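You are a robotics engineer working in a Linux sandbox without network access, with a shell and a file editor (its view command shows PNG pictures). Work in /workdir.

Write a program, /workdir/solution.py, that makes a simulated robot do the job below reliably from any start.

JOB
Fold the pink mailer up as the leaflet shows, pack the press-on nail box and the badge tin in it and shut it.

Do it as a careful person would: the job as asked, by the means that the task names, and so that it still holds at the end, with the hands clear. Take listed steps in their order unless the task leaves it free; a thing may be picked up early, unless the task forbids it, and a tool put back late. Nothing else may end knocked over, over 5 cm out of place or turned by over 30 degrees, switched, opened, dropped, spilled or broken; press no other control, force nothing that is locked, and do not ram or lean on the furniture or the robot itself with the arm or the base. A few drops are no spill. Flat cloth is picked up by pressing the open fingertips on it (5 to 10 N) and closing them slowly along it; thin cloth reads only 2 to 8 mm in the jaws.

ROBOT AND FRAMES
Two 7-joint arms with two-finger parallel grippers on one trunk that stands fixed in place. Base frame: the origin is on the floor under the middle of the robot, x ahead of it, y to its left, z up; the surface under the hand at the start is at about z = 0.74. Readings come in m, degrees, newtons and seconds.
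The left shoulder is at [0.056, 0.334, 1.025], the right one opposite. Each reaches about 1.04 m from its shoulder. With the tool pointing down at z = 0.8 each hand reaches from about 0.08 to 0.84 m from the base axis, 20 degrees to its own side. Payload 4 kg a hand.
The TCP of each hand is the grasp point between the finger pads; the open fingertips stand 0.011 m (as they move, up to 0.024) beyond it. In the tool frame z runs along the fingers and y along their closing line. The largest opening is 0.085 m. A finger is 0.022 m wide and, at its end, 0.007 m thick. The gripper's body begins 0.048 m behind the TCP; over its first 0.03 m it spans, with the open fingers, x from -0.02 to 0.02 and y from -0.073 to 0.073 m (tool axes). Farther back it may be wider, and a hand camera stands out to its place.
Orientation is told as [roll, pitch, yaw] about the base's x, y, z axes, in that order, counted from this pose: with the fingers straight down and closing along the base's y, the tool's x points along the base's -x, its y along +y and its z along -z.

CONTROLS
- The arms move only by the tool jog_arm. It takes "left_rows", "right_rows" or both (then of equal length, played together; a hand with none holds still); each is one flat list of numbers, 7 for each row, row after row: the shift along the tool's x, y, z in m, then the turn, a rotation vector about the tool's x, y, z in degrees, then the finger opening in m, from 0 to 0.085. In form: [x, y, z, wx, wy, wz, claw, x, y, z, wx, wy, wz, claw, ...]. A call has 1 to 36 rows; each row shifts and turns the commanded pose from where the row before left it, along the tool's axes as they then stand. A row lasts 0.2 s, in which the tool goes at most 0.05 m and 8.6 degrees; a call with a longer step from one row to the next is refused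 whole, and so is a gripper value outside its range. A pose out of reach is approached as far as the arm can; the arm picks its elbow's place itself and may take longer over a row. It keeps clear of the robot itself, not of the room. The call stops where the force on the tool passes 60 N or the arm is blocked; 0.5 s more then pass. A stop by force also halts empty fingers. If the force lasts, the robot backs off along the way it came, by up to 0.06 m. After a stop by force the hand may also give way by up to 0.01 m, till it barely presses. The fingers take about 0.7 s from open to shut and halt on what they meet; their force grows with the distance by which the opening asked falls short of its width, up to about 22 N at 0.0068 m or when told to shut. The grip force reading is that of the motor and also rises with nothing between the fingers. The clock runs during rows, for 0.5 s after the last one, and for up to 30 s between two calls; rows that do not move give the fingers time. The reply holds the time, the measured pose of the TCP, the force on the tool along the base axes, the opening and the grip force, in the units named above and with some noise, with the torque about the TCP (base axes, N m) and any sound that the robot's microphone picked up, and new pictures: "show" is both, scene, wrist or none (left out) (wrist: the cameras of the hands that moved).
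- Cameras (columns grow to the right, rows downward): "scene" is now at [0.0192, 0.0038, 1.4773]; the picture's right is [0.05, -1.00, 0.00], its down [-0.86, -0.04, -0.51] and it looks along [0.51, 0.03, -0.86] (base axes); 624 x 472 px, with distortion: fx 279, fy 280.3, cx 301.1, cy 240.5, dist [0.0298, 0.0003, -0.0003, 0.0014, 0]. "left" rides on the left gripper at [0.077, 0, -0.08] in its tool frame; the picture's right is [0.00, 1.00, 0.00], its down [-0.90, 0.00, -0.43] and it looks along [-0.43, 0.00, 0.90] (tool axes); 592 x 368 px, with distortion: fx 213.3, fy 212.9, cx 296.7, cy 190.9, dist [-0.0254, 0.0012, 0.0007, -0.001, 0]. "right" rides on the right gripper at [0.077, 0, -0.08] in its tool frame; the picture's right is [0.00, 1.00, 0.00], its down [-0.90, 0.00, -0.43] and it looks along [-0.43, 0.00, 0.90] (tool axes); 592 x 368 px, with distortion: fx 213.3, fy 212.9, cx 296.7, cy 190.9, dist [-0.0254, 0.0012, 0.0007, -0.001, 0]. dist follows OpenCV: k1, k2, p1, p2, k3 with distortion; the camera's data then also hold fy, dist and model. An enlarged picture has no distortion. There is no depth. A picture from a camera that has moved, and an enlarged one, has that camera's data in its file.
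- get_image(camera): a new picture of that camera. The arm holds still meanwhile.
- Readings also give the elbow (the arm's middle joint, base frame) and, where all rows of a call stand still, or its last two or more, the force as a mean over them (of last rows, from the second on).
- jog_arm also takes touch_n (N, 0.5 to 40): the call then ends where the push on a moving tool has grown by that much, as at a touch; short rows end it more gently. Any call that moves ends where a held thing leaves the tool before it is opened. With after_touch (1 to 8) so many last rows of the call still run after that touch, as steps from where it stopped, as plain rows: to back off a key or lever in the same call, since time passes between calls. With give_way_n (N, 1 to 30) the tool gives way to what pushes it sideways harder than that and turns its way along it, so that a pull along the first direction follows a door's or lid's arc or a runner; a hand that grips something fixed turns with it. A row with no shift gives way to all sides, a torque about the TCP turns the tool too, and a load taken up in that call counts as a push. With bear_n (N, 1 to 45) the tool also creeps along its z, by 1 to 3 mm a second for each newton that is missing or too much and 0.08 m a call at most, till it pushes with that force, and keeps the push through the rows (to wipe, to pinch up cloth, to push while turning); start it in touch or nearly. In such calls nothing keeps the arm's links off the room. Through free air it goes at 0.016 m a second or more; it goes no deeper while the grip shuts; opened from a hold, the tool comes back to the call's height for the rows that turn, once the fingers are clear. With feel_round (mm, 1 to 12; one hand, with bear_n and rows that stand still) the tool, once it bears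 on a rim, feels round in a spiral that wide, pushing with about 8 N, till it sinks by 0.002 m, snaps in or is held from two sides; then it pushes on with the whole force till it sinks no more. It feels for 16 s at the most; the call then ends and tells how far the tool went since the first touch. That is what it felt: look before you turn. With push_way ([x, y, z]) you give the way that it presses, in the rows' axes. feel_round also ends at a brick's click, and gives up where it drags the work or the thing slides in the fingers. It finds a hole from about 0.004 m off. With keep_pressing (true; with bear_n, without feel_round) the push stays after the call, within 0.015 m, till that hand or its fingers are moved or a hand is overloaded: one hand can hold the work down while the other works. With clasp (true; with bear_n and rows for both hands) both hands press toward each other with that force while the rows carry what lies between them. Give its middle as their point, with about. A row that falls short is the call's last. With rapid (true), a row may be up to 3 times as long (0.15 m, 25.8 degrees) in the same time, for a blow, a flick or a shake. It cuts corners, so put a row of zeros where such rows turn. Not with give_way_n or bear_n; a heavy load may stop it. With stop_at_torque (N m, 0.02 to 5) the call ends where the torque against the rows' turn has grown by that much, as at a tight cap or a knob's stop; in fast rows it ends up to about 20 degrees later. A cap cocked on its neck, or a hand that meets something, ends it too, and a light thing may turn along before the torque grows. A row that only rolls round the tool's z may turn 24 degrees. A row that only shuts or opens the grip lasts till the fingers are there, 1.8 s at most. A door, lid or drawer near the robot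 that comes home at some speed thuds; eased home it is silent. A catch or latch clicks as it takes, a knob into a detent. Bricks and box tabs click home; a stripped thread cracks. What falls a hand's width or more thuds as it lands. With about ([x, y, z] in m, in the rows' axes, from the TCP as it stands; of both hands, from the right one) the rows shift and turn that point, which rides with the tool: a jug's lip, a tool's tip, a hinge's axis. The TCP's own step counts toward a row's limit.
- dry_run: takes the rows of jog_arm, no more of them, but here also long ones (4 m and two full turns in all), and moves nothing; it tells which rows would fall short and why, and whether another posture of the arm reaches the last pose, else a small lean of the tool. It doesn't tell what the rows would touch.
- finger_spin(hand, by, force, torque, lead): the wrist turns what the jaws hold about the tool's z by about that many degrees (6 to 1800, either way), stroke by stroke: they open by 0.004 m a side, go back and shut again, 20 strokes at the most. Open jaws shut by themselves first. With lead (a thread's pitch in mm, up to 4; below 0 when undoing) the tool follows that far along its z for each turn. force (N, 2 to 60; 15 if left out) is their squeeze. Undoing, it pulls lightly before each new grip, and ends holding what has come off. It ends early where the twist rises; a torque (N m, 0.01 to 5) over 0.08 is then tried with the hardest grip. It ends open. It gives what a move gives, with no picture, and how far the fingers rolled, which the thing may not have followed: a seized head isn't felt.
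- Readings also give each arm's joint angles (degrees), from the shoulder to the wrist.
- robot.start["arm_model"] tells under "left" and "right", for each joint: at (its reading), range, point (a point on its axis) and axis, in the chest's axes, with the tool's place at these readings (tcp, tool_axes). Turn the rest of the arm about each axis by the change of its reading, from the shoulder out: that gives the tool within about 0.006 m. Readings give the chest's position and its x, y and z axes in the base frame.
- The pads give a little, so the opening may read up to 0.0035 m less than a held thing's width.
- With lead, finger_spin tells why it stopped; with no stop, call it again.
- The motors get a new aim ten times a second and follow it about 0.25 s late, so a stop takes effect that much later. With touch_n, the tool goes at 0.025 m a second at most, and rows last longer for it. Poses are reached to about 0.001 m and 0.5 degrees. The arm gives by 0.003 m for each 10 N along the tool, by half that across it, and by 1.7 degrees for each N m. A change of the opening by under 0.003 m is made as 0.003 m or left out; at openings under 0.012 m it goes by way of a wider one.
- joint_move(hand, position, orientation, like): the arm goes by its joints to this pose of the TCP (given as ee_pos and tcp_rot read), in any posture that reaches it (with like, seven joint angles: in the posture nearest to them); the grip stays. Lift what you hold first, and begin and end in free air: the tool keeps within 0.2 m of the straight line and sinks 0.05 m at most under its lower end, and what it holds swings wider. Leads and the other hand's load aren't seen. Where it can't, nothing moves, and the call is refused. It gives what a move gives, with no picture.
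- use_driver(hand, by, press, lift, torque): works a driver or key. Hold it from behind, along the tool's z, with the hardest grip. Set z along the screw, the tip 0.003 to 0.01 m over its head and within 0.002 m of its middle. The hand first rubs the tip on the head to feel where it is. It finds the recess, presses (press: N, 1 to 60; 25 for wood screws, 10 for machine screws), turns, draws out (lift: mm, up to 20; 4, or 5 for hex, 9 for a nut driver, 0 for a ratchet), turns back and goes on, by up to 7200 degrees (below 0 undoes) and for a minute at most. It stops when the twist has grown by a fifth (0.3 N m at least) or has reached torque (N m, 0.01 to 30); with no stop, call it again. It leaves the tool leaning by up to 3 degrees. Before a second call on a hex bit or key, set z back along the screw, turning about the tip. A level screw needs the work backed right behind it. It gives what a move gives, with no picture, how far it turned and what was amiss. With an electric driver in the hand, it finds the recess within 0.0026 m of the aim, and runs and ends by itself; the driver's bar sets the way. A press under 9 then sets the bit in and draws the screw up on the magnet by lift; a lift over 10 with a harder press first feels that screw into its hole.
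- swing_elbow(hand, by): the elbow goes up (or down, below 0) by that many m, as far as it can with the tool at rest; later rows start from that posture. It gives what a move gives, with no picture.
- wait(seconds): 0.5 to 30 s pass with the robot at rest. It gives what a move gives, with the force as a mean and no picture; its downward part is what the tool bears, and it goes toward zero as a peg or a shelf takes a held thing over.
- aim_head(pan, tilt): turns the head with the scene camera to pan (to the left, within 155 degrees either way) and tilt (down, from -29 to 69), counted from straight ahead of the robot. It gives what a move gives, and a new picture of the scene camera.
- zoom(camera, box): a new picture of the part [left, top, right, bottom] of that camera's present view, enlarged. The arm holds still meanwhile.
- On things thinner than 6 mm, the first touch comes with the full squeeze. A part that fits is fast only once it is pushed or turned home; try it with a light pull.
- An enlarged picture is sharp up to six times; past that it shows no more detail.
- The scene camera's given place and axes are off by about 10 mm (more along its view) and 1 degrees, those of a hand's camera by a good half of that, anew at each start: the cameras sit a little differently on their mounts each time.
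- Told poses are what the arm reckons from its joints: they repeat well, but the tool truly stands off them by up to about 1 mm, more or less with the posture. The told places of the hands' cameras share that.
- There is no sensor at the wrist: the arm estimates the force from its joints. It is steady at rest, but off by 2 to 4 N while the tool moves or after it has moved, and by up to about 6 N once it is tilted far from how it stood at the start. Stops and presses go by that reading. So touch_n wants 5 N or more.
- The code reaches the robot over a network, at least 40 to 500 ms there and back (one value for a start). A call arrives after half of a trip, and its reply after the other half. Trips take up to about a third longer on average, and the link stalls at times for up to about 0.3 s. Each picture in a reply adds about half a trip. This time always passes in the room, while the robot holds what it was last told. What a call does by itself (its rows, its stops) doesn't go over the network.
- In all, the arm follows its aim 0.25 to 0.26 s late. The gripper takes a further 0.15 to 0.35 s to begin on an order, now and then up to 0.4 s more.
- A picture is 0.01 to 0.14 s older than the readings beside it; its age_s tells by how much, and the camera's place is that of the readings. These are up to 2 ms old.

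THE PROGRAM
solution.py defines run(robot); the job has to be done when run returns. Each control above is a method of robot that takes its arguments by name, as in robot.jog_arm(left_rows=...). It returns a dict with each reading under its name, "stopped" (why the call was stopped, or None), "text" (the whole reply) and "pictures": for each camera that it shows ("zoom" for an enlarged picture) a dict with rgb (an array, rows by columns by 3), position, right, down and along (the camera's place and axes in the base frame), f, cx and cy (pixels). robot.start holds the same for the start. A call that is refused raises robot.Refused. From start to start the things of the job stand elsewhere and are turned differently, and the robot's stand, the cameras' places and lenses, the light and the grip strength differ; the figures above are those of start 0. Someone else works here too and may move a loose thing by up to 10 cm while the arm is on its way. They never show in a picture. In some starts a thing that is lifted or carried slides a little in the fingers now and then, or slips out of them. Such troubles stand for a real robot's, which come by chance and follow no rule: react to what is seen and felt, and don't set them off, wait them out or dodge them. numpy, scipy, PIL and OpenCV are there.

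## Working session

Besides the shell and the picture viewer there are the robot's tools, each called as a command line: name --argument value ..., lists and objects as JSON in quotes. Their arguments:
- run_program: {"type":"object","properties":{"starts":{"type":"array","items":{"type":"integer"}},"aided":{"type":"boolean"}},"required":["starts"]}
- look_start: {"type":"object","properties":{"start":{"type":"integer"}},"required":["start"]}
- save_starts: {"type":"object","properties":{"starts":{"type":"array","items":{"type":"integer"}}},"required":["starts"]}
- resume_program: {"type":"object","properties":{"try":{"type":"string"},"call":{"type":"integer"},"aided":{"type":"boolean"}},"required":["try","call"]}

Start 0 reads:
t: 0.0
left_ee_pos: [0.5096, 0.365, 1.0217]
left_tcp_rot: [-0.1, 0.0, 0.0]
left_contact_force: [0.0, 0.0, 0.0]
left_ft_torque: [0.0, 0.0, 0.0]
left_opening: 0.0851
left_grasp_force: 0.0
left_joint angles: [-45.8, 53.8, -96.3, 83.8, 54.2, 98.7, 137.1]
left_elbow: [0.285, 0.579, 1.2788]
right_ee_pos: [0.3747, -0.033, 1.0679]
right_tcp_rot: [0.0, 0.0, 0.0]
right_contact_force: [0.0, 0.0, 0.0]
right_ft_torque: [0.0, 0.0, 0.0]
right_opening: 0.0851
right_grasp_force: 0.0
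right_joint angles: [39.3, 17.1, -5.4, 82.1, 1.6, 80.9, 135.3]
right_elbow: [0.1589, -0.256, 1.4269]
chest position: [0.0001, 0.0, 1.0248]
chest axes: [[1.0, 0.0, 0.0], [0.0, 1.0, 0.0], [0.0, 0.0, 1.0]]
head pan, tilt: [2.9, 59.2]
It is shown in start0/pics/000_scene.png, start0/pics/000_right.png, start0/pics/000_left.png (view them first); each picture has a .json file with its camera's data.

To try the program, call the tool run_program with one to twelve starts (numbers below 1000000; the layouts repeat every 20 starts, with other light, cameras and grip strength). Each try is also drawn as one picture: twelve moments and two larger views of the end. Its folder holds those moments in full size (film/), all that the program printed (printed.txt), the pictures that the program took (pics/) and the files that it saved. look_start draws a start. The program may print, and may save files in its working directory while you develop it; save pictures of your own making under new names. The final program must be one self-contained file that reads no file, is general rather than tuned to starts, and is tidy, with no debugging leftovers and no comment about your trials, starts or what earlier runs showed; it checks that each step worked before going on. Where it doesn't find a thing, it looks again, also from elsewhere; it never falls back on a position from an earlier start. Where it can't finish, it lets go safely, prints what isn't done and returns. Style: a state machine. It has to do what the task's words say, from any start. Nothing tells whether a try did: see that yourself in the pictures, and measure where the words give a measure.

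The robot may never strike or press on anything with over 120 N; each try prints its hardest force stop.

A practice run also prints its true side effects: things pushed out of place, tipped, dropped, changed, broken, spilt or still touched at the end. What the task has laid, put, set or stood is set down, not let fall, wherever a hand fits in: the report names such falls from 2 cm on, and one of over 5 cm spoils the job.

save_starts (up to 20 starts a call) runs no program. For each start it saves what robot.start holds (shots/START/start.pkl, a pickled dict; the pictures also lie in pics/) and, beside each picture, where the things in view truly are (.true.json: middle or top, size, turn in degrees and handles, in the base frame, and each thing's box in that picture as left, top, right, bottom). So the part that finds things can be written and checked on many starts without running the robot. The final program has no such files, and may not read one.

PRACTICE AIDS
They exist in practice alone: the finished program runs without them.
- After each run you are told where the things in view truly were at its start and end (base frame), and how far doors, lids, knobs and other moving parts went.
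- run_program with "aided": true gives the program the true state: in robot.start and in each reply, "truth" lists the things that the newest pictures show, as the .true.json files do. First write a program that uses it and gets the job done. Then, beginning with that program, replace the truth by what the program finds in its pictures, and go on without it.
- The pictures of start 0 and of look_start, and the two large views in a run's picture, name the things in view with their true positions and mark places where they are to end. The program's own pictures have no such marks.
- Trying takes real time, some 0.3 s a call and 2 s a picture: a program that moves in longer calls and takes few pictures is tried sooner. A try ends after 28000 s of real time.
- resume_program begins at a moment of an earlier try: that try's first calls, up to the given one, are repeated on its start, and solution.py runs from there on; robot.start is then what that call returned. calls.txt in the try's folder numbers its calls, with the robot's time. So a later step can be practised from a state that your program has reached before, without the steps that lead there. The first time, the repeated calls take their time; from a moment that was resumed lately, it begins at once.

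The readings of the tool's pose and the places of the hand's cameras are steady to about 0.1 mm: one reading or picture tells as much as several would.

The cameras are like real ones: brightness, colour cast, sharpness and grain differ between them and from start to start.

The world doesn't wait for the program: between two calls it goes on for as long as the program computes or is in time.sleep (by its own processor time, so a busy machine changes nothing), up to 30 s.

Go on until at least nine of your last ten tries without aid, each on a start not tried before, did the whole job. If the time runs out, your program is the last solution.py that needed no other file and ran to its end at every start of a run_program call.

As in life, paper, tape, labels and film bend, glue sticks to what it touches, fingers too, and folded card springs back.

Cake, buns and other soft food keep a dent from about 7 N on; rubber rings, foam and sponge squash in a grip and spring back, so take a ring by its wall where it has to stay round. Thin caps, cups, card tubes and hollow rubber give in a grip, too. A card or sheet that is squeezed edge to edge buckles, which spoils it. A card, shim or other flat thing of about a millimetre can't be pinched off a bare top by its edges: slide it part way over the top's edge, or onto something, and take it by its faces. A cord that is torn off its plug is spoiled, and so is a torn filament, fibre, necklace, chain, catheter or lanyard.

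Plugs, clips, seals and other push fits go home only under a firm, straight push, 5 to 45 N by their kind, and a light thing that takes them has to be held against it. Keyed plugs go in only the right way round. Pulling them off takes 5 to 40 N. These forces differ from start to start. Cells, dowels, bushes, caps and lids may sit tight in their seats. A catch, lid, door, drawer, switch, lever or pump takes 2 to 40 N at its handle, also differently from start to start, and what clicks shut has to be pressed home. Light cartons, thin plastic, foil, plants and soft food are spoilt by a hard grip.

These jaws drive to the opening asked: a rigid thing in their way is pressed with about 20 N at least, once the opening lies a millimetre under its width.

```bash
cd /workdir; ls -laR . | head -50; cat start0/pics/*.json; nproc; free -g; python3 -V; pip list 2>/dev/null
```

```text
.:
total 16
drwxr-xr-x  4 agent agent 4096 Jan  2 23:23 .
drwxr-xr-x 22 root  root  4096 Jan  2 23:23 ..
drwxr-xr-x  2 agent agent 4096 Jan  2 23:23 pics
drwxr-xr-x  3 agent agent 4096 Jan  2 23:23 start0

./pics:
total 8
drwxr-xr-x 2 agent agent 4096 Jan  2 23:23 .
drwxr-xr-x 4 agent agent 4096 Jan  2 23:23 ..

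./start0:
total 12
drwxr-xr-x 3 agent agent 4096 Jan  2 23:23 .
drwxr-xr-x 4 agent agent 4096 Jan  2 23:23 ..
drwxr-xr-x 2 agent agent 4096 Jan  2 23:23 pics

./start0/pics:
total 1016
drwxr-xr-x 2 agent agent   4096 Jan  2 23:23 .
drwxr-xr-x 3 agent agent   4096 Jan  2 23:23 ..
-rw-r--r-- 1 agent agent    271 Jan  1  1970 000_left.json
-rw-r--r-- 1 agent agent 305094 Jan  1  1970 000_left.png
-rw-r--r-- 1 agent agent    272 Jan  1  1970 000_right.json
-rw-r--r-- 1 agent agent 283389 Jan  1  1970 000_right.png
-rw-r--r-- 1 agent agent    273 Jan  1  1970 000_scene.json
-rw-r--r-- 1 agent agent 421914 Jan  1  1970 000_scene.png
{"position": [0.4337, 0.366, 1.1023], "right": [-0.0011, 1.0, 0.0003], "down": [0.9025, 0.0009, 0.4306], "along": [0.4306, 0.0008, -0.9025], "f": 213.3, "cx": 296.7, "cy": 190.9, "fy": 212.9, "dist": [-0.0254, 0.0012, 0.0007, -0.001, 0], "model": "radial", "age_s": 0.04}{"position": [0.2977, -0.0335, 1.148], "right": [-0.001, 1.0, 0.0005], "down": [0.9025, 0.0007, 0.4306], "along": [0.4306, 0.0009, -0.9025], "f": 213.3, "cx": 296.7, "cy": 190.9, "fy": 212.9, "dist": [-0.0254, 0.0012, 0.0007, -0.001, 0], "model": "radial", "age_s": 0.046}{"position": [0.0192, 0.0038, 1.4773], "right": [0.05, -0.9987, 0.0], "down": [-0.8579, -0.0429, -0.5119], "along": [0.5113, 0.0256, -0.859], "f": 279.0, "cx": 301.1, "cy": 240.5, "fy": 280.3, "dist": [0.0298, 0.0003, -0.0003, 0.0014, 0], "model": "radial", "age_s": 0.025}2
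               total        used        free      shared  buff/cache   available
Mem:               3           0           3           0           0           3
Swap:              0           0           0
Python 3.13.15
```

View /workdir/start0/pics/000_scene.png

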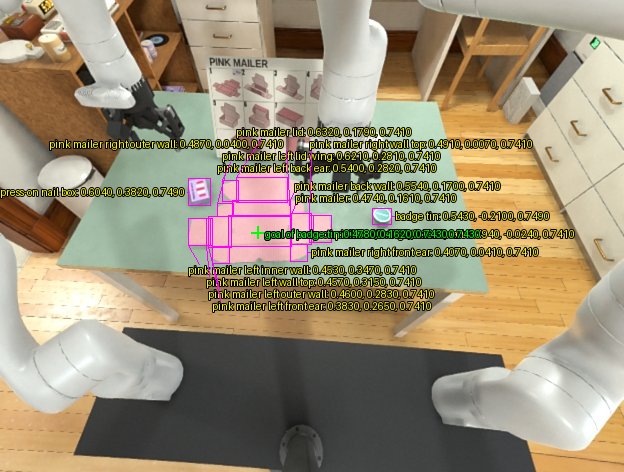

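View /workdir/start0/pics/000_right.png

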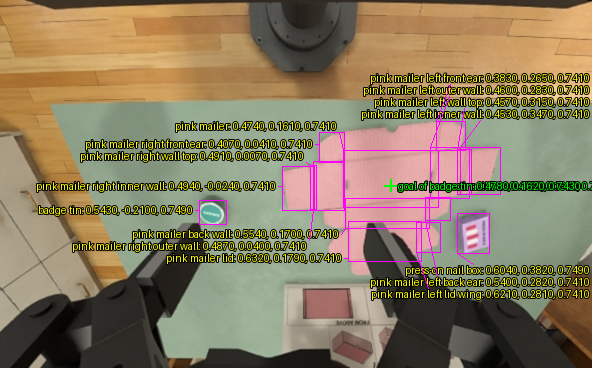

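View /workdir/start0/pics/000_left.png

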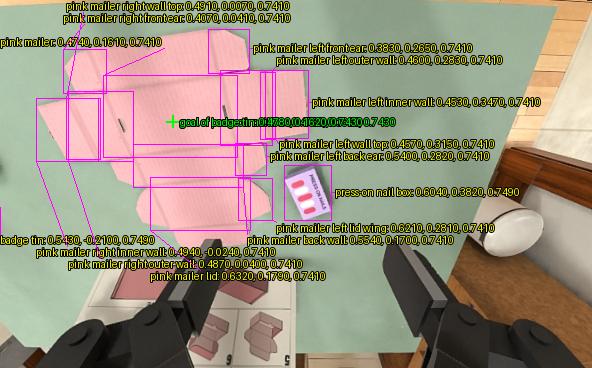

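save_starts --starts '[0,1,2,3,4,5,6,7,8,9,10,11,12,13,14,15,16,17,18,19]'

```text
shots/0: start.pkl, pics/000_scene.true.json, pics/000_right.true.json, pics/000_left.true.json
shots/1: start.pkl, pics/000_scene.true.json, pics/000_right.true.json, pics/000_left.true.json
shots/2: start.pkl, pics/000_scene.true.json, pics/000_right.true.json, pics/000_left.true.json
shots/3: start.pkl, pics/000_scene.true.json, pics/000_right.true.json, pics/000_left.true.json
shots/4: start.pkl, pics/000_scene.true.json, pics/000_right.true.json, pics/000_left.true.json
shots/5: start.pkl, pics/000_scene.true.json, pics/000_right.true.json, pics/000_left.true.json
shots/6: start.pkl, pics/000_scene.true.json, pics/000_right.true.json, pics/000_left.true.json
shots/7: start.pkl, pics/000_scene.true.json, pics/000_right.true.json, pics/000_left.true.json
shots/8: start.pkl, pics/000_scene.true.json, pics/000_right.true.json, pics/000_left.true.json
shots/9: start.pkl, pics/000_scene.true.json, pics/000_right.true.json, pics/000_left.true.json
shots/10: start.pkl, pics/000_scene.true.json, pics/000_right.true.json, pics/000_left.true.json
shots/11: start.pkl, pics/000_scene.true.json, pics/000_right.true.json, pics/000_left.true.json
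shots/12: start.pkl, pics/000_scene.true.json, pics/000_right.true.json, pics/000_left.true.json
shots/13: start.pkl, pics/000_scene.true.json, pics/000_right.true.json, pics/000_left.true.json
shots/14: start.pkl, pics/000_scene.true.json, pics/000_right.true.json, pics/000_left.true.json
shots/15: start.pkl, pics/000_scene.true.json, pics/000_right.true.json, pics/000_left.true.json
shots/16: start.pkl, pics/000_scene.true.json, pics/000_right.true.json, pics/000_left.true.json
shots/17: start.pkl, pics/000_scene.true.json, pics/000_right.true.json, pics/000_left.true.json
shots/18: start.pkl, pics/000_scene.true.json, pics/000_right.true.json, pics/000_left.true.json
shots/19: start.pkl, pics/000_scene.true.json, pics/000_right.true.json, pics/000_left.true.json
```

```bash
cd /workdir; ls -R shots | head -40; cat shots/0/pics/*scene*.true.json; python3 -c "import numpy,scipy,cv2,PIL;print(numpy.__version__,scipy.__version__,cv2.__version__,PIL.__version__)"; python3 -c "import mujoco"; python3 -c "import matplotlib"
```

```text
shots:
0
1
10
11
12
13
14
15
16
17
18
19
2
3
4
5
6
7
8
9

shots/0:
pics
start.pkl

shots/0/pics:
000_left.json
000_left.png
000_left.true.json
000_right.json
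000_right.png
000_right.true.json
000_scene.json
000_scene.png
000_scene.true.json

shots/1:
pics
start.pkl
{"time_s": 0.0, "things": [{"name": "pink mailer", "centre": [0.474, 0.161, 0.741], "size": [0.186, 0.103, 0.003], "yaw": -84.0, "tilt": 0, "foot_top_z": [0.74, 0.743], "box": [228, 215, 291, 246]}, {"name": "press-on nail box", "centre": [0.604, 0.382, 0.749], "size": [0.09, 0.055, 0.018], "yaw": 23.0, "tilt": 0, "foot_top_z": [0.74, 0.758], "box": [188, 178, 210, 205]}, {"name": "pink mailer inside", "top": [0.478, 0.162, 0.743], "size": [0.142, 0.076], "yaw": -84.0}, {"name": "badge tin", "centre": [0.543, -0.21, 0.749], "size": [0.054, 0.054, 0.018], "yaw": -105.0, "tilt": 0, "foot_top_z": [0.74, 0.758], "box": [372, 208, 391, 224]}, {"name": "pink mailer left inner wall", "centre": [0.453, 0.347, 0.741], "handles": [[0.451, 0.367, 0.741]], "moves": "turns", "axis": [0.99, 0.11, 0.0], "pivot": [0.456, 0.319, 0.741], "now": -0.0, "shut_open": [90.0, 0.0], "box": [188, 218, 210, 245]}, {"name": "pink mailer left wall top", "centre": [0.457, 0.315, 0.741], "moves": "turns", "axis": [0.99, 0.11, 0.0], "pivot": [0.457, 0.312, 0.741], "now": -0.0, "shut_open": [90.0, 0.0], "box": [206, 218, 212, 245]}, {"name": "pink mailer left back ear", "centre": [0.54, 0.282, 0.741], "handles": [[0.534, 0.298, 0.741]], "moves": "turns", "axis": [0.99, 0.11, 0.0], "pivot": [0.545, 0.26, 0.741], "now": 0.0, "shut_open": [90.0, 0.0], "box": [217, 203, 233, 216]}, {"name": "pink mailer left outer wall", "centre": [0.46, 0.283, 0.741], "moves": "turns", "axis": [0.99, 0.11, 0.0], "pivot": [0.463, 0.254, 0.741], "now": -0.0, "shut_open": [90.0, 0.0], "box": [208, 216, 231, 247]}, {"name": "pink mailer left lid wing", "centre": [0.621, 0.281, 0.741], "handles": [[0.629, 0.302, 0.741]],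 "moves": "turns", "axis": [0.99, 0.11, 0.0], "pivot": [0.622, 0.26, 0.741], "now": 0.0, "shut_open": [90.0, 0.0], "box": [222, 180, 238, 201]}, {"name": "pink mailer left front ear", "centre": [0.383, 0.265, 0.741], "handles": [[0.385, 0.282, 0.741]], "moves": "turns", "axis": [0.99, 0.11, 0.0], "pivot": [0.383, 0.242, 0.741], "now": -0.0, "shut_open": [90.0, 0.0], "box": [212, 246, 229, 263]}, {"name": "pink mailer right front ear", "centre": [0.407, 0.041, 0.741], "handles": [[0.413, 0.025, 0.741]], "moves": "turns", "axis": [-0.99, -0.11, 0.0], "pivot": [0.403, 0.063, 0.741], "now": -0.0, "shut_open": [90.0, 0.0], "box": [290, 244, 307, 261]}, {"name": "pink mailer back wall", "centre": [0.554, 0.17, 0.741], "moves": "turns", "axis": [0.11, -0.99, 0.0], "pivot": [0.525, 0.167, 0.741], "now": -0.0, "shut_open": [90.0, 0.0], "box": [232, 200, 290, 216]}, {"name": "pink mailer right inner wall", "centre": [0.494, -0.024, 0.741], "handles": [[0.496, -0.045, 0.741]], "moves": "turns", "axis": [-0.99, -0.11, 0.0], "pivot": [0.491, 0.004, 0.741], "now": -0.0, "shut_open": [90.0, 0.0], "box": [311, 215, 331, 242]}, {"name": "pink mailer right wall top", "centre": [0.491, 0.007, 0.741], "moves": "turns", "axis": [-0.99, -0.11, 0.0], "pivot": [0.49, 0.011, 0.741], "now": -0.0, "shut_open": [90.0, 0.0], "box": [309, 215, 313, 242]}, {"name": "pink mailer right outer wall", "centre": [0.487, 0.04, 0.741], "moves": "turns", "axis": [-0.99, -0.11, 0.0], "pivot": [0.484, 0.069, 0.741], "now": -0.0, "shut_open": [90.0, 0.0], "box": [290, 213, 311, 244]}, {"name": "pink mailer lid", "centre": [0.632, 0.179, 0.741], "moves": "turns", "axis": [0.11, -0.99, 0.0], "pivot": [0.582, 0.173, 0.741], "now": -0.0, "shut_open": [90.0, 0.0], "box": [236, 177, 287, 202]}]}2.3.5 1.16.1 4.12.0 12.3.0Traceback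 (most recent call last):
  File "<string>", line 1, in <module>
    import matplotlib
ModuleNotFoundError: No module named 'matplotlib'
```

```bash
cd /workdir; python3 -c "import mujoco; print(mujoco.__version__)"; python3 - <<'E'
import json,glob,pickle
for s in range(20):
    T={}
    for f in glob.glob(f'shots/{s}/pics/*.true.json'):
        for t in json.load(open(f))['things']: T[t['name']]=t
    print(s,[(n[:14],t.get('centre',t.get('top')),t['size'],t['yaw']) for n,t in sorted(T.items()) if 'size' in t])
    if s in (1,2):
        for n,t in sorted(T.items()): print('    ',{k:v for k,v in t.items() if k!='box'})
d=pickle.load(open('shots/0/start.pkl','rb'))
for k,v in d.items():
    if k!='pictures': print(k,v)
print({k:v for k,v in d['pictures']['scene'].items() if k!='rgb'})
E
python3 - <<'E'
from PIL import Image
for j in range(2):
    W=Image.new('RGB',(420*4,260*3))
    for i in range(10):
        s=j*10+i
        W.paste(Image.open(f'/workdir/shots/{s}/pics/000_scene.png').crop((90,40,510,300)),((i%4)*420,(i//4)*260))
    W.save(f'/workdir/pics/all{j}.png')
E
```

```text
3.10.0
0 [('badge tin', [0.543, -0.21, 0.749], [0.054, 0.054, 0.018], -105.0), ('pink mailer', [0.474, 0.161, 0.741], [0.186, 0.103, 0.003], -84.0), ('pink mailer in', [0.478, 0.162, 0.743], [0.142, 0.076], -84.0), ('press-on nail ', [0.604, 0.382, 0.749], [0.09, 0.055, 0.018], 23.0)]
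1 [('badge tin', [0.468, -0.342, 0.749], [0.054, 0.054, 0.018], -52.0), ('pink mailer', [0.39, -0.058, 0.741], [0.186, 0.103, 0.003], -79.0), ('pink mailer in', [0.393, -0.057, 0.743], [0.142, 0.076], -79.0), ('press-on nail ', [0.489, 0.329, 0.749], [0.09, 0.055, 0.018], -100.0)]
     {'name': 'badge tin', 'centre': [0.468, -0.342, 0.749], 'size': [0.054, 0.054, 0.018], 'yaw': -52.0, 'tilt': 0, 'foot_top_z': [0.74, 0.758]}
     {'name': 'pink mailer', 'centre': [0.39, -0.058, 0.741], 'size': [0.186, 0.103, 0.003], 'yaw': -79.0, 'tilt': 0, 'foot_top_z': [0.74, 0.743]}
     {'name': 'pink mailer back wall', 'centre': [0.469, -0.043, 0.741], 'moves': 'turns', 'axis': [0.19, -0.98, 0.0], 'pivot': [0.44, -0.049, 0.741], 'now': -0.0, 'shut_open': [90.0, 0.0]}
     {'name': 'pink mailer inside', 'top': [0.393, -0.057, 0.743], 'size': [0.142, 0.076], 'yaw': -79.0}
     {'name': 'pink mailer left back ear', 'centre': [0.446, 0.067, 0.741], 'handles': [[0.439, 0.083, 0.741]], 'moves': 'turns', 'axis': [0.98, 0.19, 0.0], 'pivot': [0.453, 0.045, 0.741], 'now': 0.0, 'shut_open': [90.0, 0.0]}
     {'name': 'pink mailer left inner wall', 'centre': [0.355, 0.125, 0.741], 'handles': [[0.351, 0.145, 0.741]], 'moves': 'turns', 'axis': [0.98, 0.19, 0.0], 'pivot': [0.36, 0.097, 0.741], 'now': -0.0, 'shut_open': [90.0, 0.0]}
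     {'name': 'pink mailer left lid wing', 'centre': [0.527, 0.073, 0.741], 'handles': [[0.534, 0.094, 0.741]], 'moves': 'turns', 'axis': [0.98, 0.19, 0.0], 'pivot': [0.529, 0.052, 0.741], 'now': 0.0, 'shut_open': [90.0, 0.0]}
     {'name': 'pink mailer left wall top', 'centre': [0.361, 0.094, 0.741], 'moves': 'turns', 'axis': [0.98, 0.19, 0.0], 'pivot': [0.361, 0.09, 0.741], 'now': -0.0, 'shut_open': [90.0, 0.0]}
     {'name': 'pink mailer lid', 'centre': [0.546, -0.028, 0.741], 'moves': 'turns', 'axis': [0.19, -0.98, 0.0], 'pivot': [0.497, -0.038, 0.741], 'now': -0.0, 'shut_open': [90.0, 0.0]}
     {'name': 'pink mailer right back ear', 'centre': [0.488, -0.154, 0.741], 'handles': [[0.488, -0.171, 0.741]], 'moves': 'turns', 'axis': [-0.98, -0.19, 0.0], 'pivot': [0.486, -0.131, 0.741], 'now': 0.0, 'shut_open': [90.0, 0.0]}
     {'name': 'pink mailer right front ear', 'centre': [0.333, -0.183, 0.741], 'handles': [[0.34, -0.199, 0.741]], 'moves': 'turns', 'axis': [-0.98, -0.19, 0.0], 'pivot': [0.326, -0.162, 0.741], 'now': -0.0, 'shut_open': [90.0, 0.0]}
     {'name': 'pink mailer right inner wall', 'centre': [0.424, -0.241, 0.741], 'handles': [[0.428, -0.262, 0.741]], 'moves': 'turns', 'axis': [-0.98, -0.19, 0.0], 'pivot': [0.419, -0.213, 0.741], 'now': -0.0, 'shut_open': [90.0, 0.0]}
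     {'name': 'pink mailer right lid wing', 'centre': [0.566, -0.13, 0.741], 'handles': [[0.579, -0.147, 0.741]], 'moves': 'turns', 'axis': [-0.98, -0.19, 0.0], 'pivot': [0.56, -0.109, 0.741], 'now': 0.0, 'shut_open': [90.0, 0.0]}
     {'name': 'pink mailer right outer wall', 'centre': [0.412, -0.179, 0.741], 'moves': 'turns', 'axis': [-0.98, -0.19, 0.0], 'pivot': [0.407, -0.15, 0.741], 'now': -0.0, 'shut_open': [90.0, 0.0]}
     {'name': 'pink mailer right wall top', 'centre': [0.418, -0.21, 0.741], 'moves': 'turns', 'axis': [-0.98, -0.19, 0.0], 'pivot': [0.418, -0.207, 0.741], 'now': -0.0, 'shut_open': [90.0, 0.0]}
     {'name': 'press-on nail box', 'centre': [0.489, 0.329, 0.749], 'size': [0.09, 0.055, 0.018], 'yaw': -100.0, 'tilt': 0, 'foot_top_z': [0.74, 0.758]}
2 [('badge tin', [0.501, -0.319, 0.749], [0.054, 0.054, 0.018], -73.0), ('pink mailer', [0.445, -0.069, 0.741], [0.186, 0.103, 0.003], -101.0), ('pink mailer in', [0.449, -0.07, 0.743], [0.142, 0.076], -101.0), ('press-on nail ', [0.49, 0.276, 0.749], [0.09, 0.055, 0.018], 7.0)]
     {'name': 'badge tin', 'centre': [0.501, -0.319, 0.749], 'size': [0.054, 0.054, 0.018], 'yaw': -73.0, 'tilt': 0, 'foot_top_z': [0.74, 0.758]}
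     {'name': 'pink mailer', 'centre': [0.445, -0.069, 0.741], 'size': [0.186, 0.103, 0.003], 'yaw': -101.0, 'tilt': 0, 'foot_top_z': [0.74, 0.743]}
     {'name': 'pink mailer front wall', 'centre': [0.366, -0.054, 0.741], 'moves': 'turns', 'axis': [0.19, 0.98, 0.0], 'pivot': [0.394, -0.059, 0.741], 'now': 0.0, 'shut_open': [90.0, 0.0]}
     {'name': 'pink mailer inside', 'top': [0.449, -0.07, 0.743], 'size': [0.142, 0.076], 'yaw': -101.0}
     {'name': 'pink mailer left back ear', 'centre': [0.544, 0.027, 0.741], 'handles': [[0.543, 0.044, 0.741]], 'moves': 'turns', 'axis': [0.98, -0.19, 0.0], 'pivot': [0.541, 0.004, 0.741], 'now': 0.0, 'shut_open': [90.0, 0.0]}
     {'name': 'pink mailer left front ear', 'centre': [0.388, 0.056, 0.741], 'handles': [[0.395, 0.072, 0.741]], 'moves': 'turns', 'axis': [0.98, -0.19, 0.0], 'pivot': [0.382, 0.035, 0.741], 'now': -0.0, 'shut_open': [90.0, 0.0]}
     {'name': 'pink mailer left inner wall', 'centre': [0.48, 0.114, 0.741], 'handles': [[0.483, 0.135, 0.741]], 'moves': 'turns', 'axis': [0.98, -0.19, 0.0], 'pivot': [0.474, 0.087, 0.741], 'now': -0.0, 'shut_open': [90.0, 0.0]}
     {'name': 'pink mailer left outer wall', 'centre': [0.468, 0.052, 0.741], 'moves': 'turns', 'axis': [0.98, -0.19, 0.0], 'pivot': [0.462, 0.023, 0.741], 'now': -0.0, 'shut_open': [90.0, 0.0]}
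     {'name': 'pink mailer left wall top', 'centre': [0.474, 0.083, 0.741], 'moves': 'turns', 'axis': [0.98, -0.19, 0.0], 'pivot': [0.473, 0.08, 0.741], 'now': -0.0, 'shut_open': [90.0, 0.0]}
     {'name': 'pink mailer right back ear', 'centre': [0.502, -0.194, 0.741], 'handles': [[0.495, -0.21, 0.741]], 'moves': 'turns', 'axis': [-0.98, 0.19, 0.0], 'pivot': [0.508, -0.172, 0.741], 'now': 0.0, 'shut_open': [90.0, 0.0]}
     {'name': 'pink mailer right front ear', 'centre': [0.346, -0.165, 0.741], 'handles': [[0.347, -0.182, 0.741]], 'moves': 'turns', 'axis': [-0.98, 0.19, 0.0], 'pivot': [0.348, -0.142, 0.741], 'now': -0.0, 'shut_open': [90.0, 0.0]}
     {'name': 'pink mailer right inner wall', 'centre': [0.41, -0.252, 0.741], 'handles': [[0.406, -0.272, 0.741]], 'moves': 'turns', 'axis': [-0.98, 0.19, 0.0], 'pivot': [0.416, -0.224, 0.741], 'now': -0.0, 'shut_open': [90.0, 0.0]}
     {'name': 'pink mailer right lid wing', 'centre': [0.583, -0.2, 0.741], 'handles': [[0.589, -0.221, 0.741]], 'moves': 'turns', 'axis': [-0.98, 0.19, 0.0], 'pivot': [0.585, -0.179, 0.741], 'now': 0.0, 'shut_open': [90.0, 0.0]}
     {'name': 'pink mailer right outer wall', 'centre': [0.422, -0.189, 0.741], 'moves': 'turns', 'axis': [-0.98, 0.19, 0.0], 'pivot': [0.428, -0.16, 0.741], 'now': -0.0, 'shut_open': [90.0, 0.0]}
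     {'name': 'pink mailer right wall top', 'centre': [0.416, -0.221, 0.741], 'moves': 'turns', 'axis': [-0.98, 0.19, 0.0], 'pivot': [0.417, -0.217, 0.741], 'now': -0.0, 'shut_open': [90.0, 0.0]}
     {'name': 'press-on nail box', 'centre': [0.49, 0.276, 0.749], 'size': [0.09, 0.055, 0.018], 'yaw': 7.0, 'tilt': 0, 'foot_top_z': [0.74, 0.758]}
3 [('badge tin', [0.504, -0.224, 0.749], [0.054, 0.054, 0.018], -86.0), ('pink mailer', [0.544, 0.036, 0.741], [0.186, 0.103, 0.003], 106.0), ('pink mailer in', [0.54, 0.035, 0.743], [0.142, 0.076], 106.0), ('press-on nail ', [0.493, 0.433, 0.749], [0.09, 0.055, 0.018], -27.0)]
4 [('badge tin', [0.458, -0.2, 0.749], [0.054, 0.054, 0.018], -54.0), ('pink mailer', [0.399, 0.094, 0.741], [0.186, 0.103, 0.003], -70.0), ('pink mailer in', [0.403, 0.096, 0.743], [0.142, 0.076], -70.0), ('press-on nail ', [0.492, 0.37, 0.749], [0.09, 0.055, 0.018], 130.0)]
5 [('badge tin', [0.529, -0.21, 0.749], [0.054, 0.054, 0.018], -109.0), ('pink mailer', [0.51, 0.091, 0.741], [0.186, 0.103, 0.003], -51.0), ('pink mailer in', [0.514, 0.094, 0.743], [0.142, 0.076], -51.0), ('press-on nail ', [0.605, 0.385, 0.749], [0.09, 0.055, 0.018], -176.0)]
6 [('badge tin', [0.558, -0.309, 0.749], [0.054, 0.054, 0.018], -93.0), ('pink mailer', [0.483, -0.013, 0.741], [0.186, 0.103, 0.003], -99.0), ('pink mailer in', [0.487, -0.014, 0.743], [0.142, 0.076], -99.0), ('press-on nail ', [0.534, 0.325, 0.749], [0.09, 0.055, 0.018], -60.0)]
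7 [('badge tin', [0.572, -0.171, 0.749], [0.054, 0.054, 0.018], -69.0), ('pink mailer', [0.473, 0.16, 0.741], [0.186, 0.103, 0.003], -94.0), ('pink mailer in', [0.477, 0.159, 0.743], [0.142, 0.076], -94.0), ('press-on nail ', [0.531, 0.457, 0.749], [0.09, 0.055, 0.018], -81.0)]
8 [('badge tin', [0.524, -0.273, 0.749], [0.054, 0.054, 0.018], -112.0), ('pink mailer', [0.43, 0.044, 0.741], [0.186, 0.103, 0.003], -79.0), ('pink mailer in', [0.434, 0.045, 0.743], [0.142, 0.076], -79.0), ('press-on nail ', [0.503, 0.353, 0.749], [0.09, 0.055, 0.018], 23.0)]
9 [('badge tin', [0.478, -0.195, 0.749], [0.054, 0.054, 0.018], -109.0), ('pink mailer', [0.48, 0.105, 0.742], [0.186, 0.103, 0.003], 35.0), ('pink mailer in', [0.478, 0.108, 0.743], [0.142, 0.076], 35.0), ('press-on nail ', [0.455, 0.484, 0.749], [0.09, 0.055, 0.018], 141.0)]
10 [('badge tin', [0.512, -0.272, 0.749], [0.054, 0.054, 0.018], -86.0), ('pink mailer', [0.43, 0.021, 0.741], [0.186, 0.103, 0.003], -99.0), ('pink mailer in', [0.434, 0.02, 0.743], [0.142, 0.076], -99.0), ('press-on nail ', [0.508, 0.314, 0.749], [0.09, 0.055, 0.018], -87.0)]
11 [('badge tin', [0.622, -0.37, 0.749], [0.054, 0.054, 0.018], -95.0), ('pink mailer', [0.535, -0.09, 0.741], [0.186, 0.103, 0.003], -128.0), ('pink mailer in', [0.538, -0.092, 0.743], [0.142, 0.076], -128.0), ('press-on nail ', [0.615, 0.33, 0.749], [0.09, 0.055, 0.018], 71.0)]
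12 [('badge tin', [0.585, -0.276, 0.749], [0.054, 0.054, 0.018], -113.0), ('pink mailer', [0.61, 0.084, 0.741], [0.186, 0.103, 0.003], 106.0), ('pink mailer in', [0.607, 0.083, 0.743], [0.142, 0.076], 106.0), ('press-on nail ', [0.558, 0.399, 0.749], [0.09, 0.055, 0.018], 49.0)]
13 [('badge tin', [0.533, -0.423, 0.749], [0.054, 0.054, 0.018], -76.0), ('pink mailer', [0.451, -0.106, 0.741], [0.186, 0.103, 0.003], -86.0), ('pink mailer in', [0.455, -0.106, 0.743], [0.142, 0.076], -86.0), ('press-on nail ', [0.494, 0.18, 0.749], [0.09, 0.055, 0.018], 107.0)]
14 [('badge tin', [0.519, -0.399, 0.749], [0.054, 0.054, 0.018], -130.0), ('pink mailer', [0.415, -0.12, 0.741], [0.186, 0.103, 0.003], -78.0), ('pink mailer in', [0.419, -0.119, 0.743], [0.142, 0.076], -78.0), ('press-on nail ', [0.555, 0.221, 0.749], [0.09, 0.055, 0.018], 160.0)]
15 [('badge tin', [0.549, -0.309, 0.749], [0.054, 0.054, 0.018], -94.0), ('pink mailer', [0.475, 0.032, 0.741], [0.186, 0.103, 0.003], -80.0), ('pink mailer in', [0.479, 0.033, 0.743], [0.142, 0.076], -80.0), ('press-on nail ', [0.577, 0.316, 0.749], [0.09, 0.055, 0.018], -125.0)]
16 [('badge tin', [0.612, -0.295, 0.749], [0.054, 0.054, 0.018], -59.0), ('pink mailer', [0.655, 0.044, 0.741], [0.186, 0.103, 0.003], 108.0), ('pink mailer in', [0.651, 0.042, 0.743], [0.142, 0.076], 108.0), ('press-on nail ', [0.613, 0.365, 0.749], [0.09, 0.055, 0.018], 149.0)]
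17 [('badge tin', [0.56, -0.359, 0.749], [0.054, 0.054, 0.018], -70.0), ('pink mailer', [0.493, -0.027, 0.741], [0.186, 0.103, 0.003], -59.0), ('pink mailer in', [0.496, -0.025, 0.743], [0.142, 0.076], -59.0), ('press-on nail ', [0.524, 0.252, 0.749], [0.09, 0.055, 0.018], 90.0)]
18 [('badge tin', [0.484, -0.238, 0.749], [0.054, 0.054, 0.018], -120.0), ('pink mailer', [0.386, 0.053, 0.741], [0.186, 0.103, 0.003], -51.0), ('pink mailer in', [0.389, 0.055, 0.743], [0.142, 0.076], -51.0), ('press-on nail ', [0.502, 0.409, 0.749], [0.09, 0.055, 0.018], -97.0)]
19 [('badge tin', [0.537, -0.366, 0.749], [0.054, 0.054, 0.018], -118.0), ('pink mailer', [0.489, -0.08, 0.741], [0.186, 0.103, 0.003], -81.0), ('pink mailer in', [0.493, -0.08, 0.743], [0.142, 0.076], -81.0), ('press-on nail ', [0.525, 0.231, 0.749], [0.09, 0.055, 0.018], 25.0)]
stopped None
text t: 0.0
left_ee_pos: [0.5096, 0.365, 1.0217]
left_tcp_rot: [-0.1, 0.0, 0.0]
left_contact_force: [0.0, 0.0, 0.0]
left_ft_torque: [0.0, 0.0, 0.0]
left_opening: 0.0851
left_grasp_force: 0.0
left_joint angles: [-45.8, 53.8, -96.3, 83.8, 54.2, 98.7, 137.1]
left_elbow: [0.285, 0.579, 1.2788]
right_ee_pos: [0.3747, -0.033, 1.0679]
right_tcp_rot: [0.0, 0.0, 0.0]
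right_contact_force: [0.0, 0.0, 0.0]
right_ft_torque: [0.0, 0.0, 0.0]
right_opening: 0.0851
right_grasp_force: 0.0
right_joint angles: [39.3, 17.1, -5.4, 82.1, 1.6, 80.9, 135.3]
right_elbow: [0.1589, -0.256, 1.4269]
chest position: [0.0001, 0.0, 1.0248]
chest axes: [[1.0, 0.0, 0.0], [0.0, 1.0, 0.0], [0.0, 0.0, 1.0]]
head pan, tilt: [2.9, 59.2]
t 0.0
left_ee_pos [0.5096, 0.365, 1.0217]
left_tcp_rot [-0.1, 0.0, 0.0]
left_contact_force [0.0, 0.0, 0.0]
left_ft_torque [0.0, 0.0, 0.0]
left_opening 0.0851
left_grasp_force 0.0
left_joint angles [-45.8, 53.8, -96.3, 83.8, 54.2, 98.7, 137.1]
left_elbow [0.285, 0.579, 1.2788]
right_ee_pos [0.3747, -0.033, 1.0679]
right_tcp_rot [0.0, 0.0, 0.0]
right_contact_force [0.0, 0.0, 0.0]
right_ft_torque [0.0, 0.0, 0.0]
right_opening 0.0851
right_grasp_force 0.0
right_joint angles [39.3, 17.1, -5.4, 82.1, 1.6, 80.9, 135.3]
right_elbow [0.1589, -0.256, 1.4269]
chest position [0.0001, 0.0, 1.0248]
chest axes [[1.0, 0.0, 0.0], [0.0, 1.0, 0.0], [0.0, 0.0, 1.0]]
head pan, tilt [2.9, 59.2]
arm_model {'left': {'at': [-45.77, 53.78, -96.27, 83.78, 54.19, 98.68, 137.1], 'range': [[-175.0, 175.0], [-126.0, 126.0], [-175.0, 175.0], [2.0, 145.0], [-175.0, 175.0], [-117.0, 117.0], [-175.0, 175.0]], 'point': [[0.06, 0.33, -0.1284], [0.0561, 0.3337, 0.0], [0.17, 0.4598, 0.1243], [0.2852, 0.5792, 0.2538], [0.4331, 0.4368, 0.2905], [0.5097, 0.3655, 0.3065], [0.5096, 0.3652, 0.1391]], 'axis': [[0.0, 0.0, -1.0], [-0.7166, 0.6975, 0.0], [0.5627, 0.5781, 0.5909], [0.488, 0.3447, -0.8019], [0.7243, -0.6726, 0.1517], [0.6806, 0.7327, -0.0005], [0.0002, -0.0009, -1.0]], 'slides': [False, False, False, False, False, False, False], 'tcp': [0.5096, 0.365, -0.003], 'tool_axes': [[-1.0, -0.0001, -0.0002], [-0.0001, 1.0, -0.0009], [0.0002, -0.0009, -1.0]]}, 'right': {'at':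 [39.26, 17.12, -5.45, 82.09, 1.65, 80.86, 135.3], 'range': [[-175.0, 175.0], [-126.0, 126.0], [-175.0, 175.0], [2.0, 145.0], [-175.0, 175.0], [-117.0, 117.0], [-175.0, 175.0]], 'point': [[0.06, -0.33, -0.1284], [0.0634, -0.3342, 0.0], [0.1154, -0.2999, 0.2011], [0.1589, -0.2562, 0.4023], [0.3006, -0.1068, 0.3694], [0.3748, -0.0331, 0.3526], [0.3748, -0.033, 0.1851]], 'axis': [[0.0, 0.0, 1.0], [-0.6328, 0.7743, 0.0], [-0.228, -0.1863, -0.9557], [-0.7002, 0.7134, 0.0279], [-0.7015, -0.6948, 0.1588], [-0.7037, 0.7105, -0.0004], [-0.0003, 0.0003, 1.0]], 'slides': [False, False, False, False, False, False, False], 'tcp': [0.3748, -0.033, 0.0431], 'tool_axes': [[-1.0, -0.0004, -0.0003], [-0.0004, 1.0, -0.0003], [0.0003, -0.0003, -1.0]]}}
{'position': array([0.0192, 0.0038, 1.4773]), 'right': array([ 0.05  , -0.9987,  0.    ]), 'down': array([-0.8579, -0.0429, -0.5119]), 'along': array([ 0.5113,  0.0256, -0.859 ]), 'f': 279.0, 'cx': 301.1, 'cy': 240.5, 'fy': 280.3, 'dist': array([ 0.0298,  0.0003, -0.0003,  0.0014,  0.    ]), 'model': 'radial', 'age_s': 0.025}
```

View /workdir/pics/all0.png

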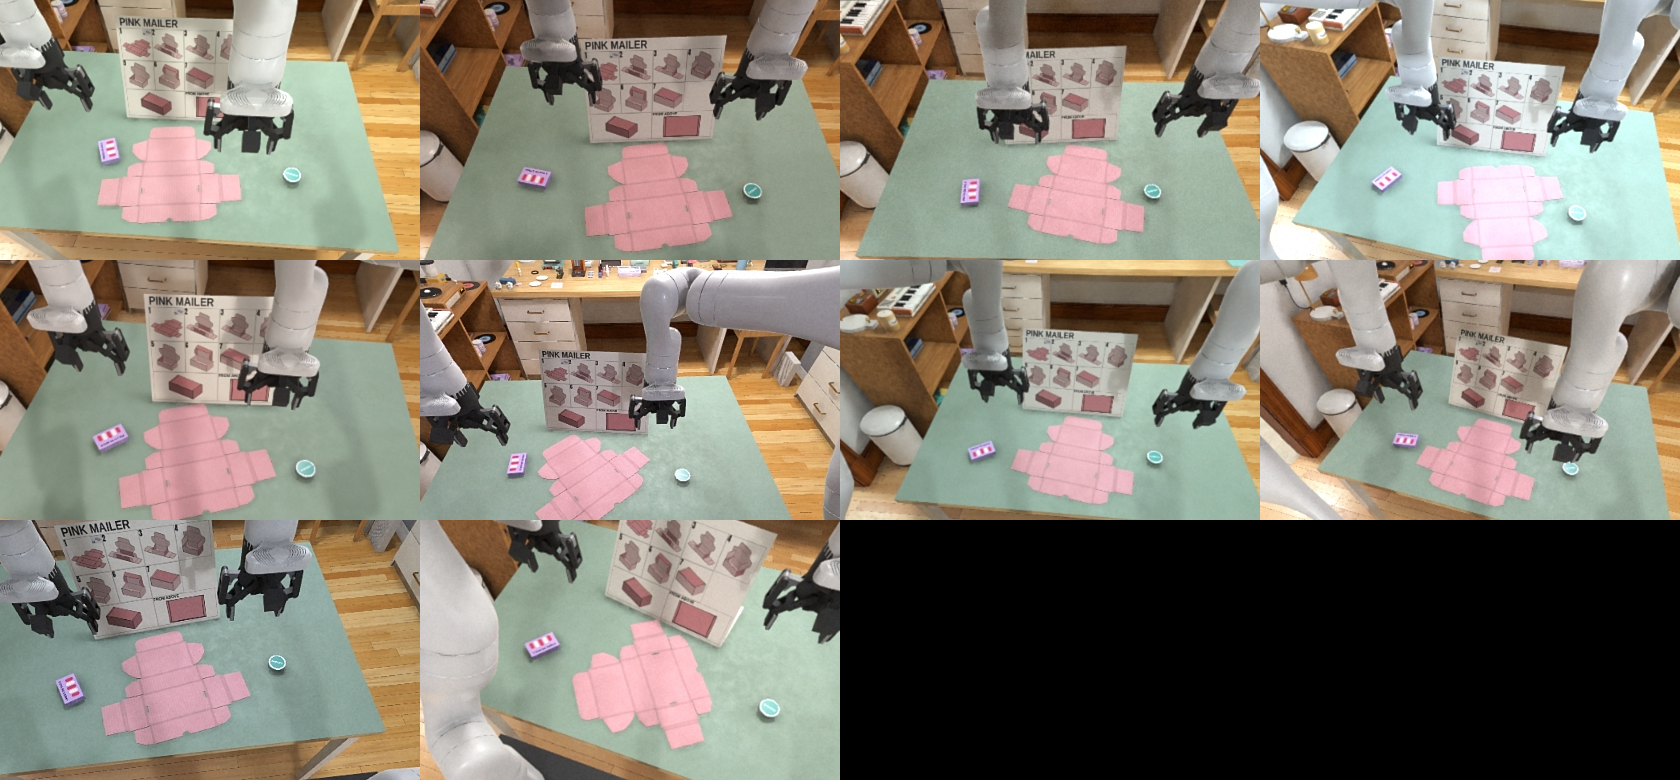

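View /workdir/pics/all1.png

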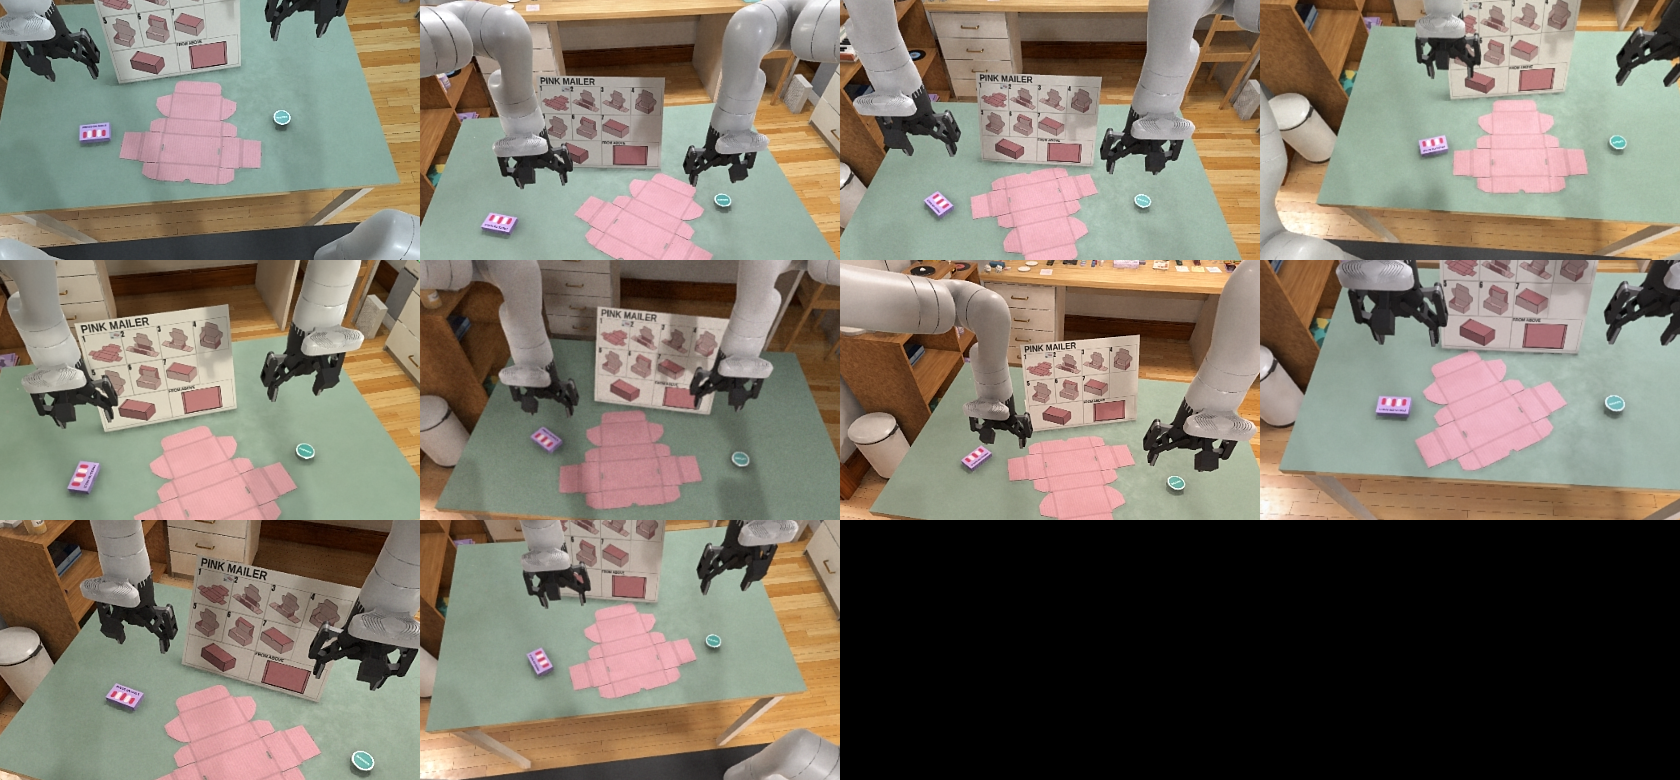

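```bash
cd /workdir; cat > solution.py <<'E'
import numpy as np
from PIL import Image
def run(robot):
    r=robot.joint_move(hand='right',position=[0.40,-0.35,1.0],orientation=[0,0,0]); print(r['text'])
    r=robot.joint_move(hand='left',position=[0.45,0.5,1.0],orientation=[0,0,0])
    r=robot.aim_head(pan=10,tilt=45); print(r['text']); print(r.get('truth'))
    for box in ([220,125,380,245],[230,130,310,190],[295,130,375,190],[230,165,310,225],[295,165,375,225],[220,230,400,365]):
        r=robot.zoom(camera='scene',box=box)
    r=robot.joint_move(hand='left',position=[0.53,0.17,0.96],orientation=[0,25,0]); print(r['text'])
    r=robot.get_image(camera='left'); print(r.get('truth'))
    for box in ([120,40,472,290],[120,40,300,170],[290,40,470,170],[120,160,300,290],[290,160,470,290]):
        r=robot.zoom(camera='left',box=box)
E
```

```text
(no output)
```

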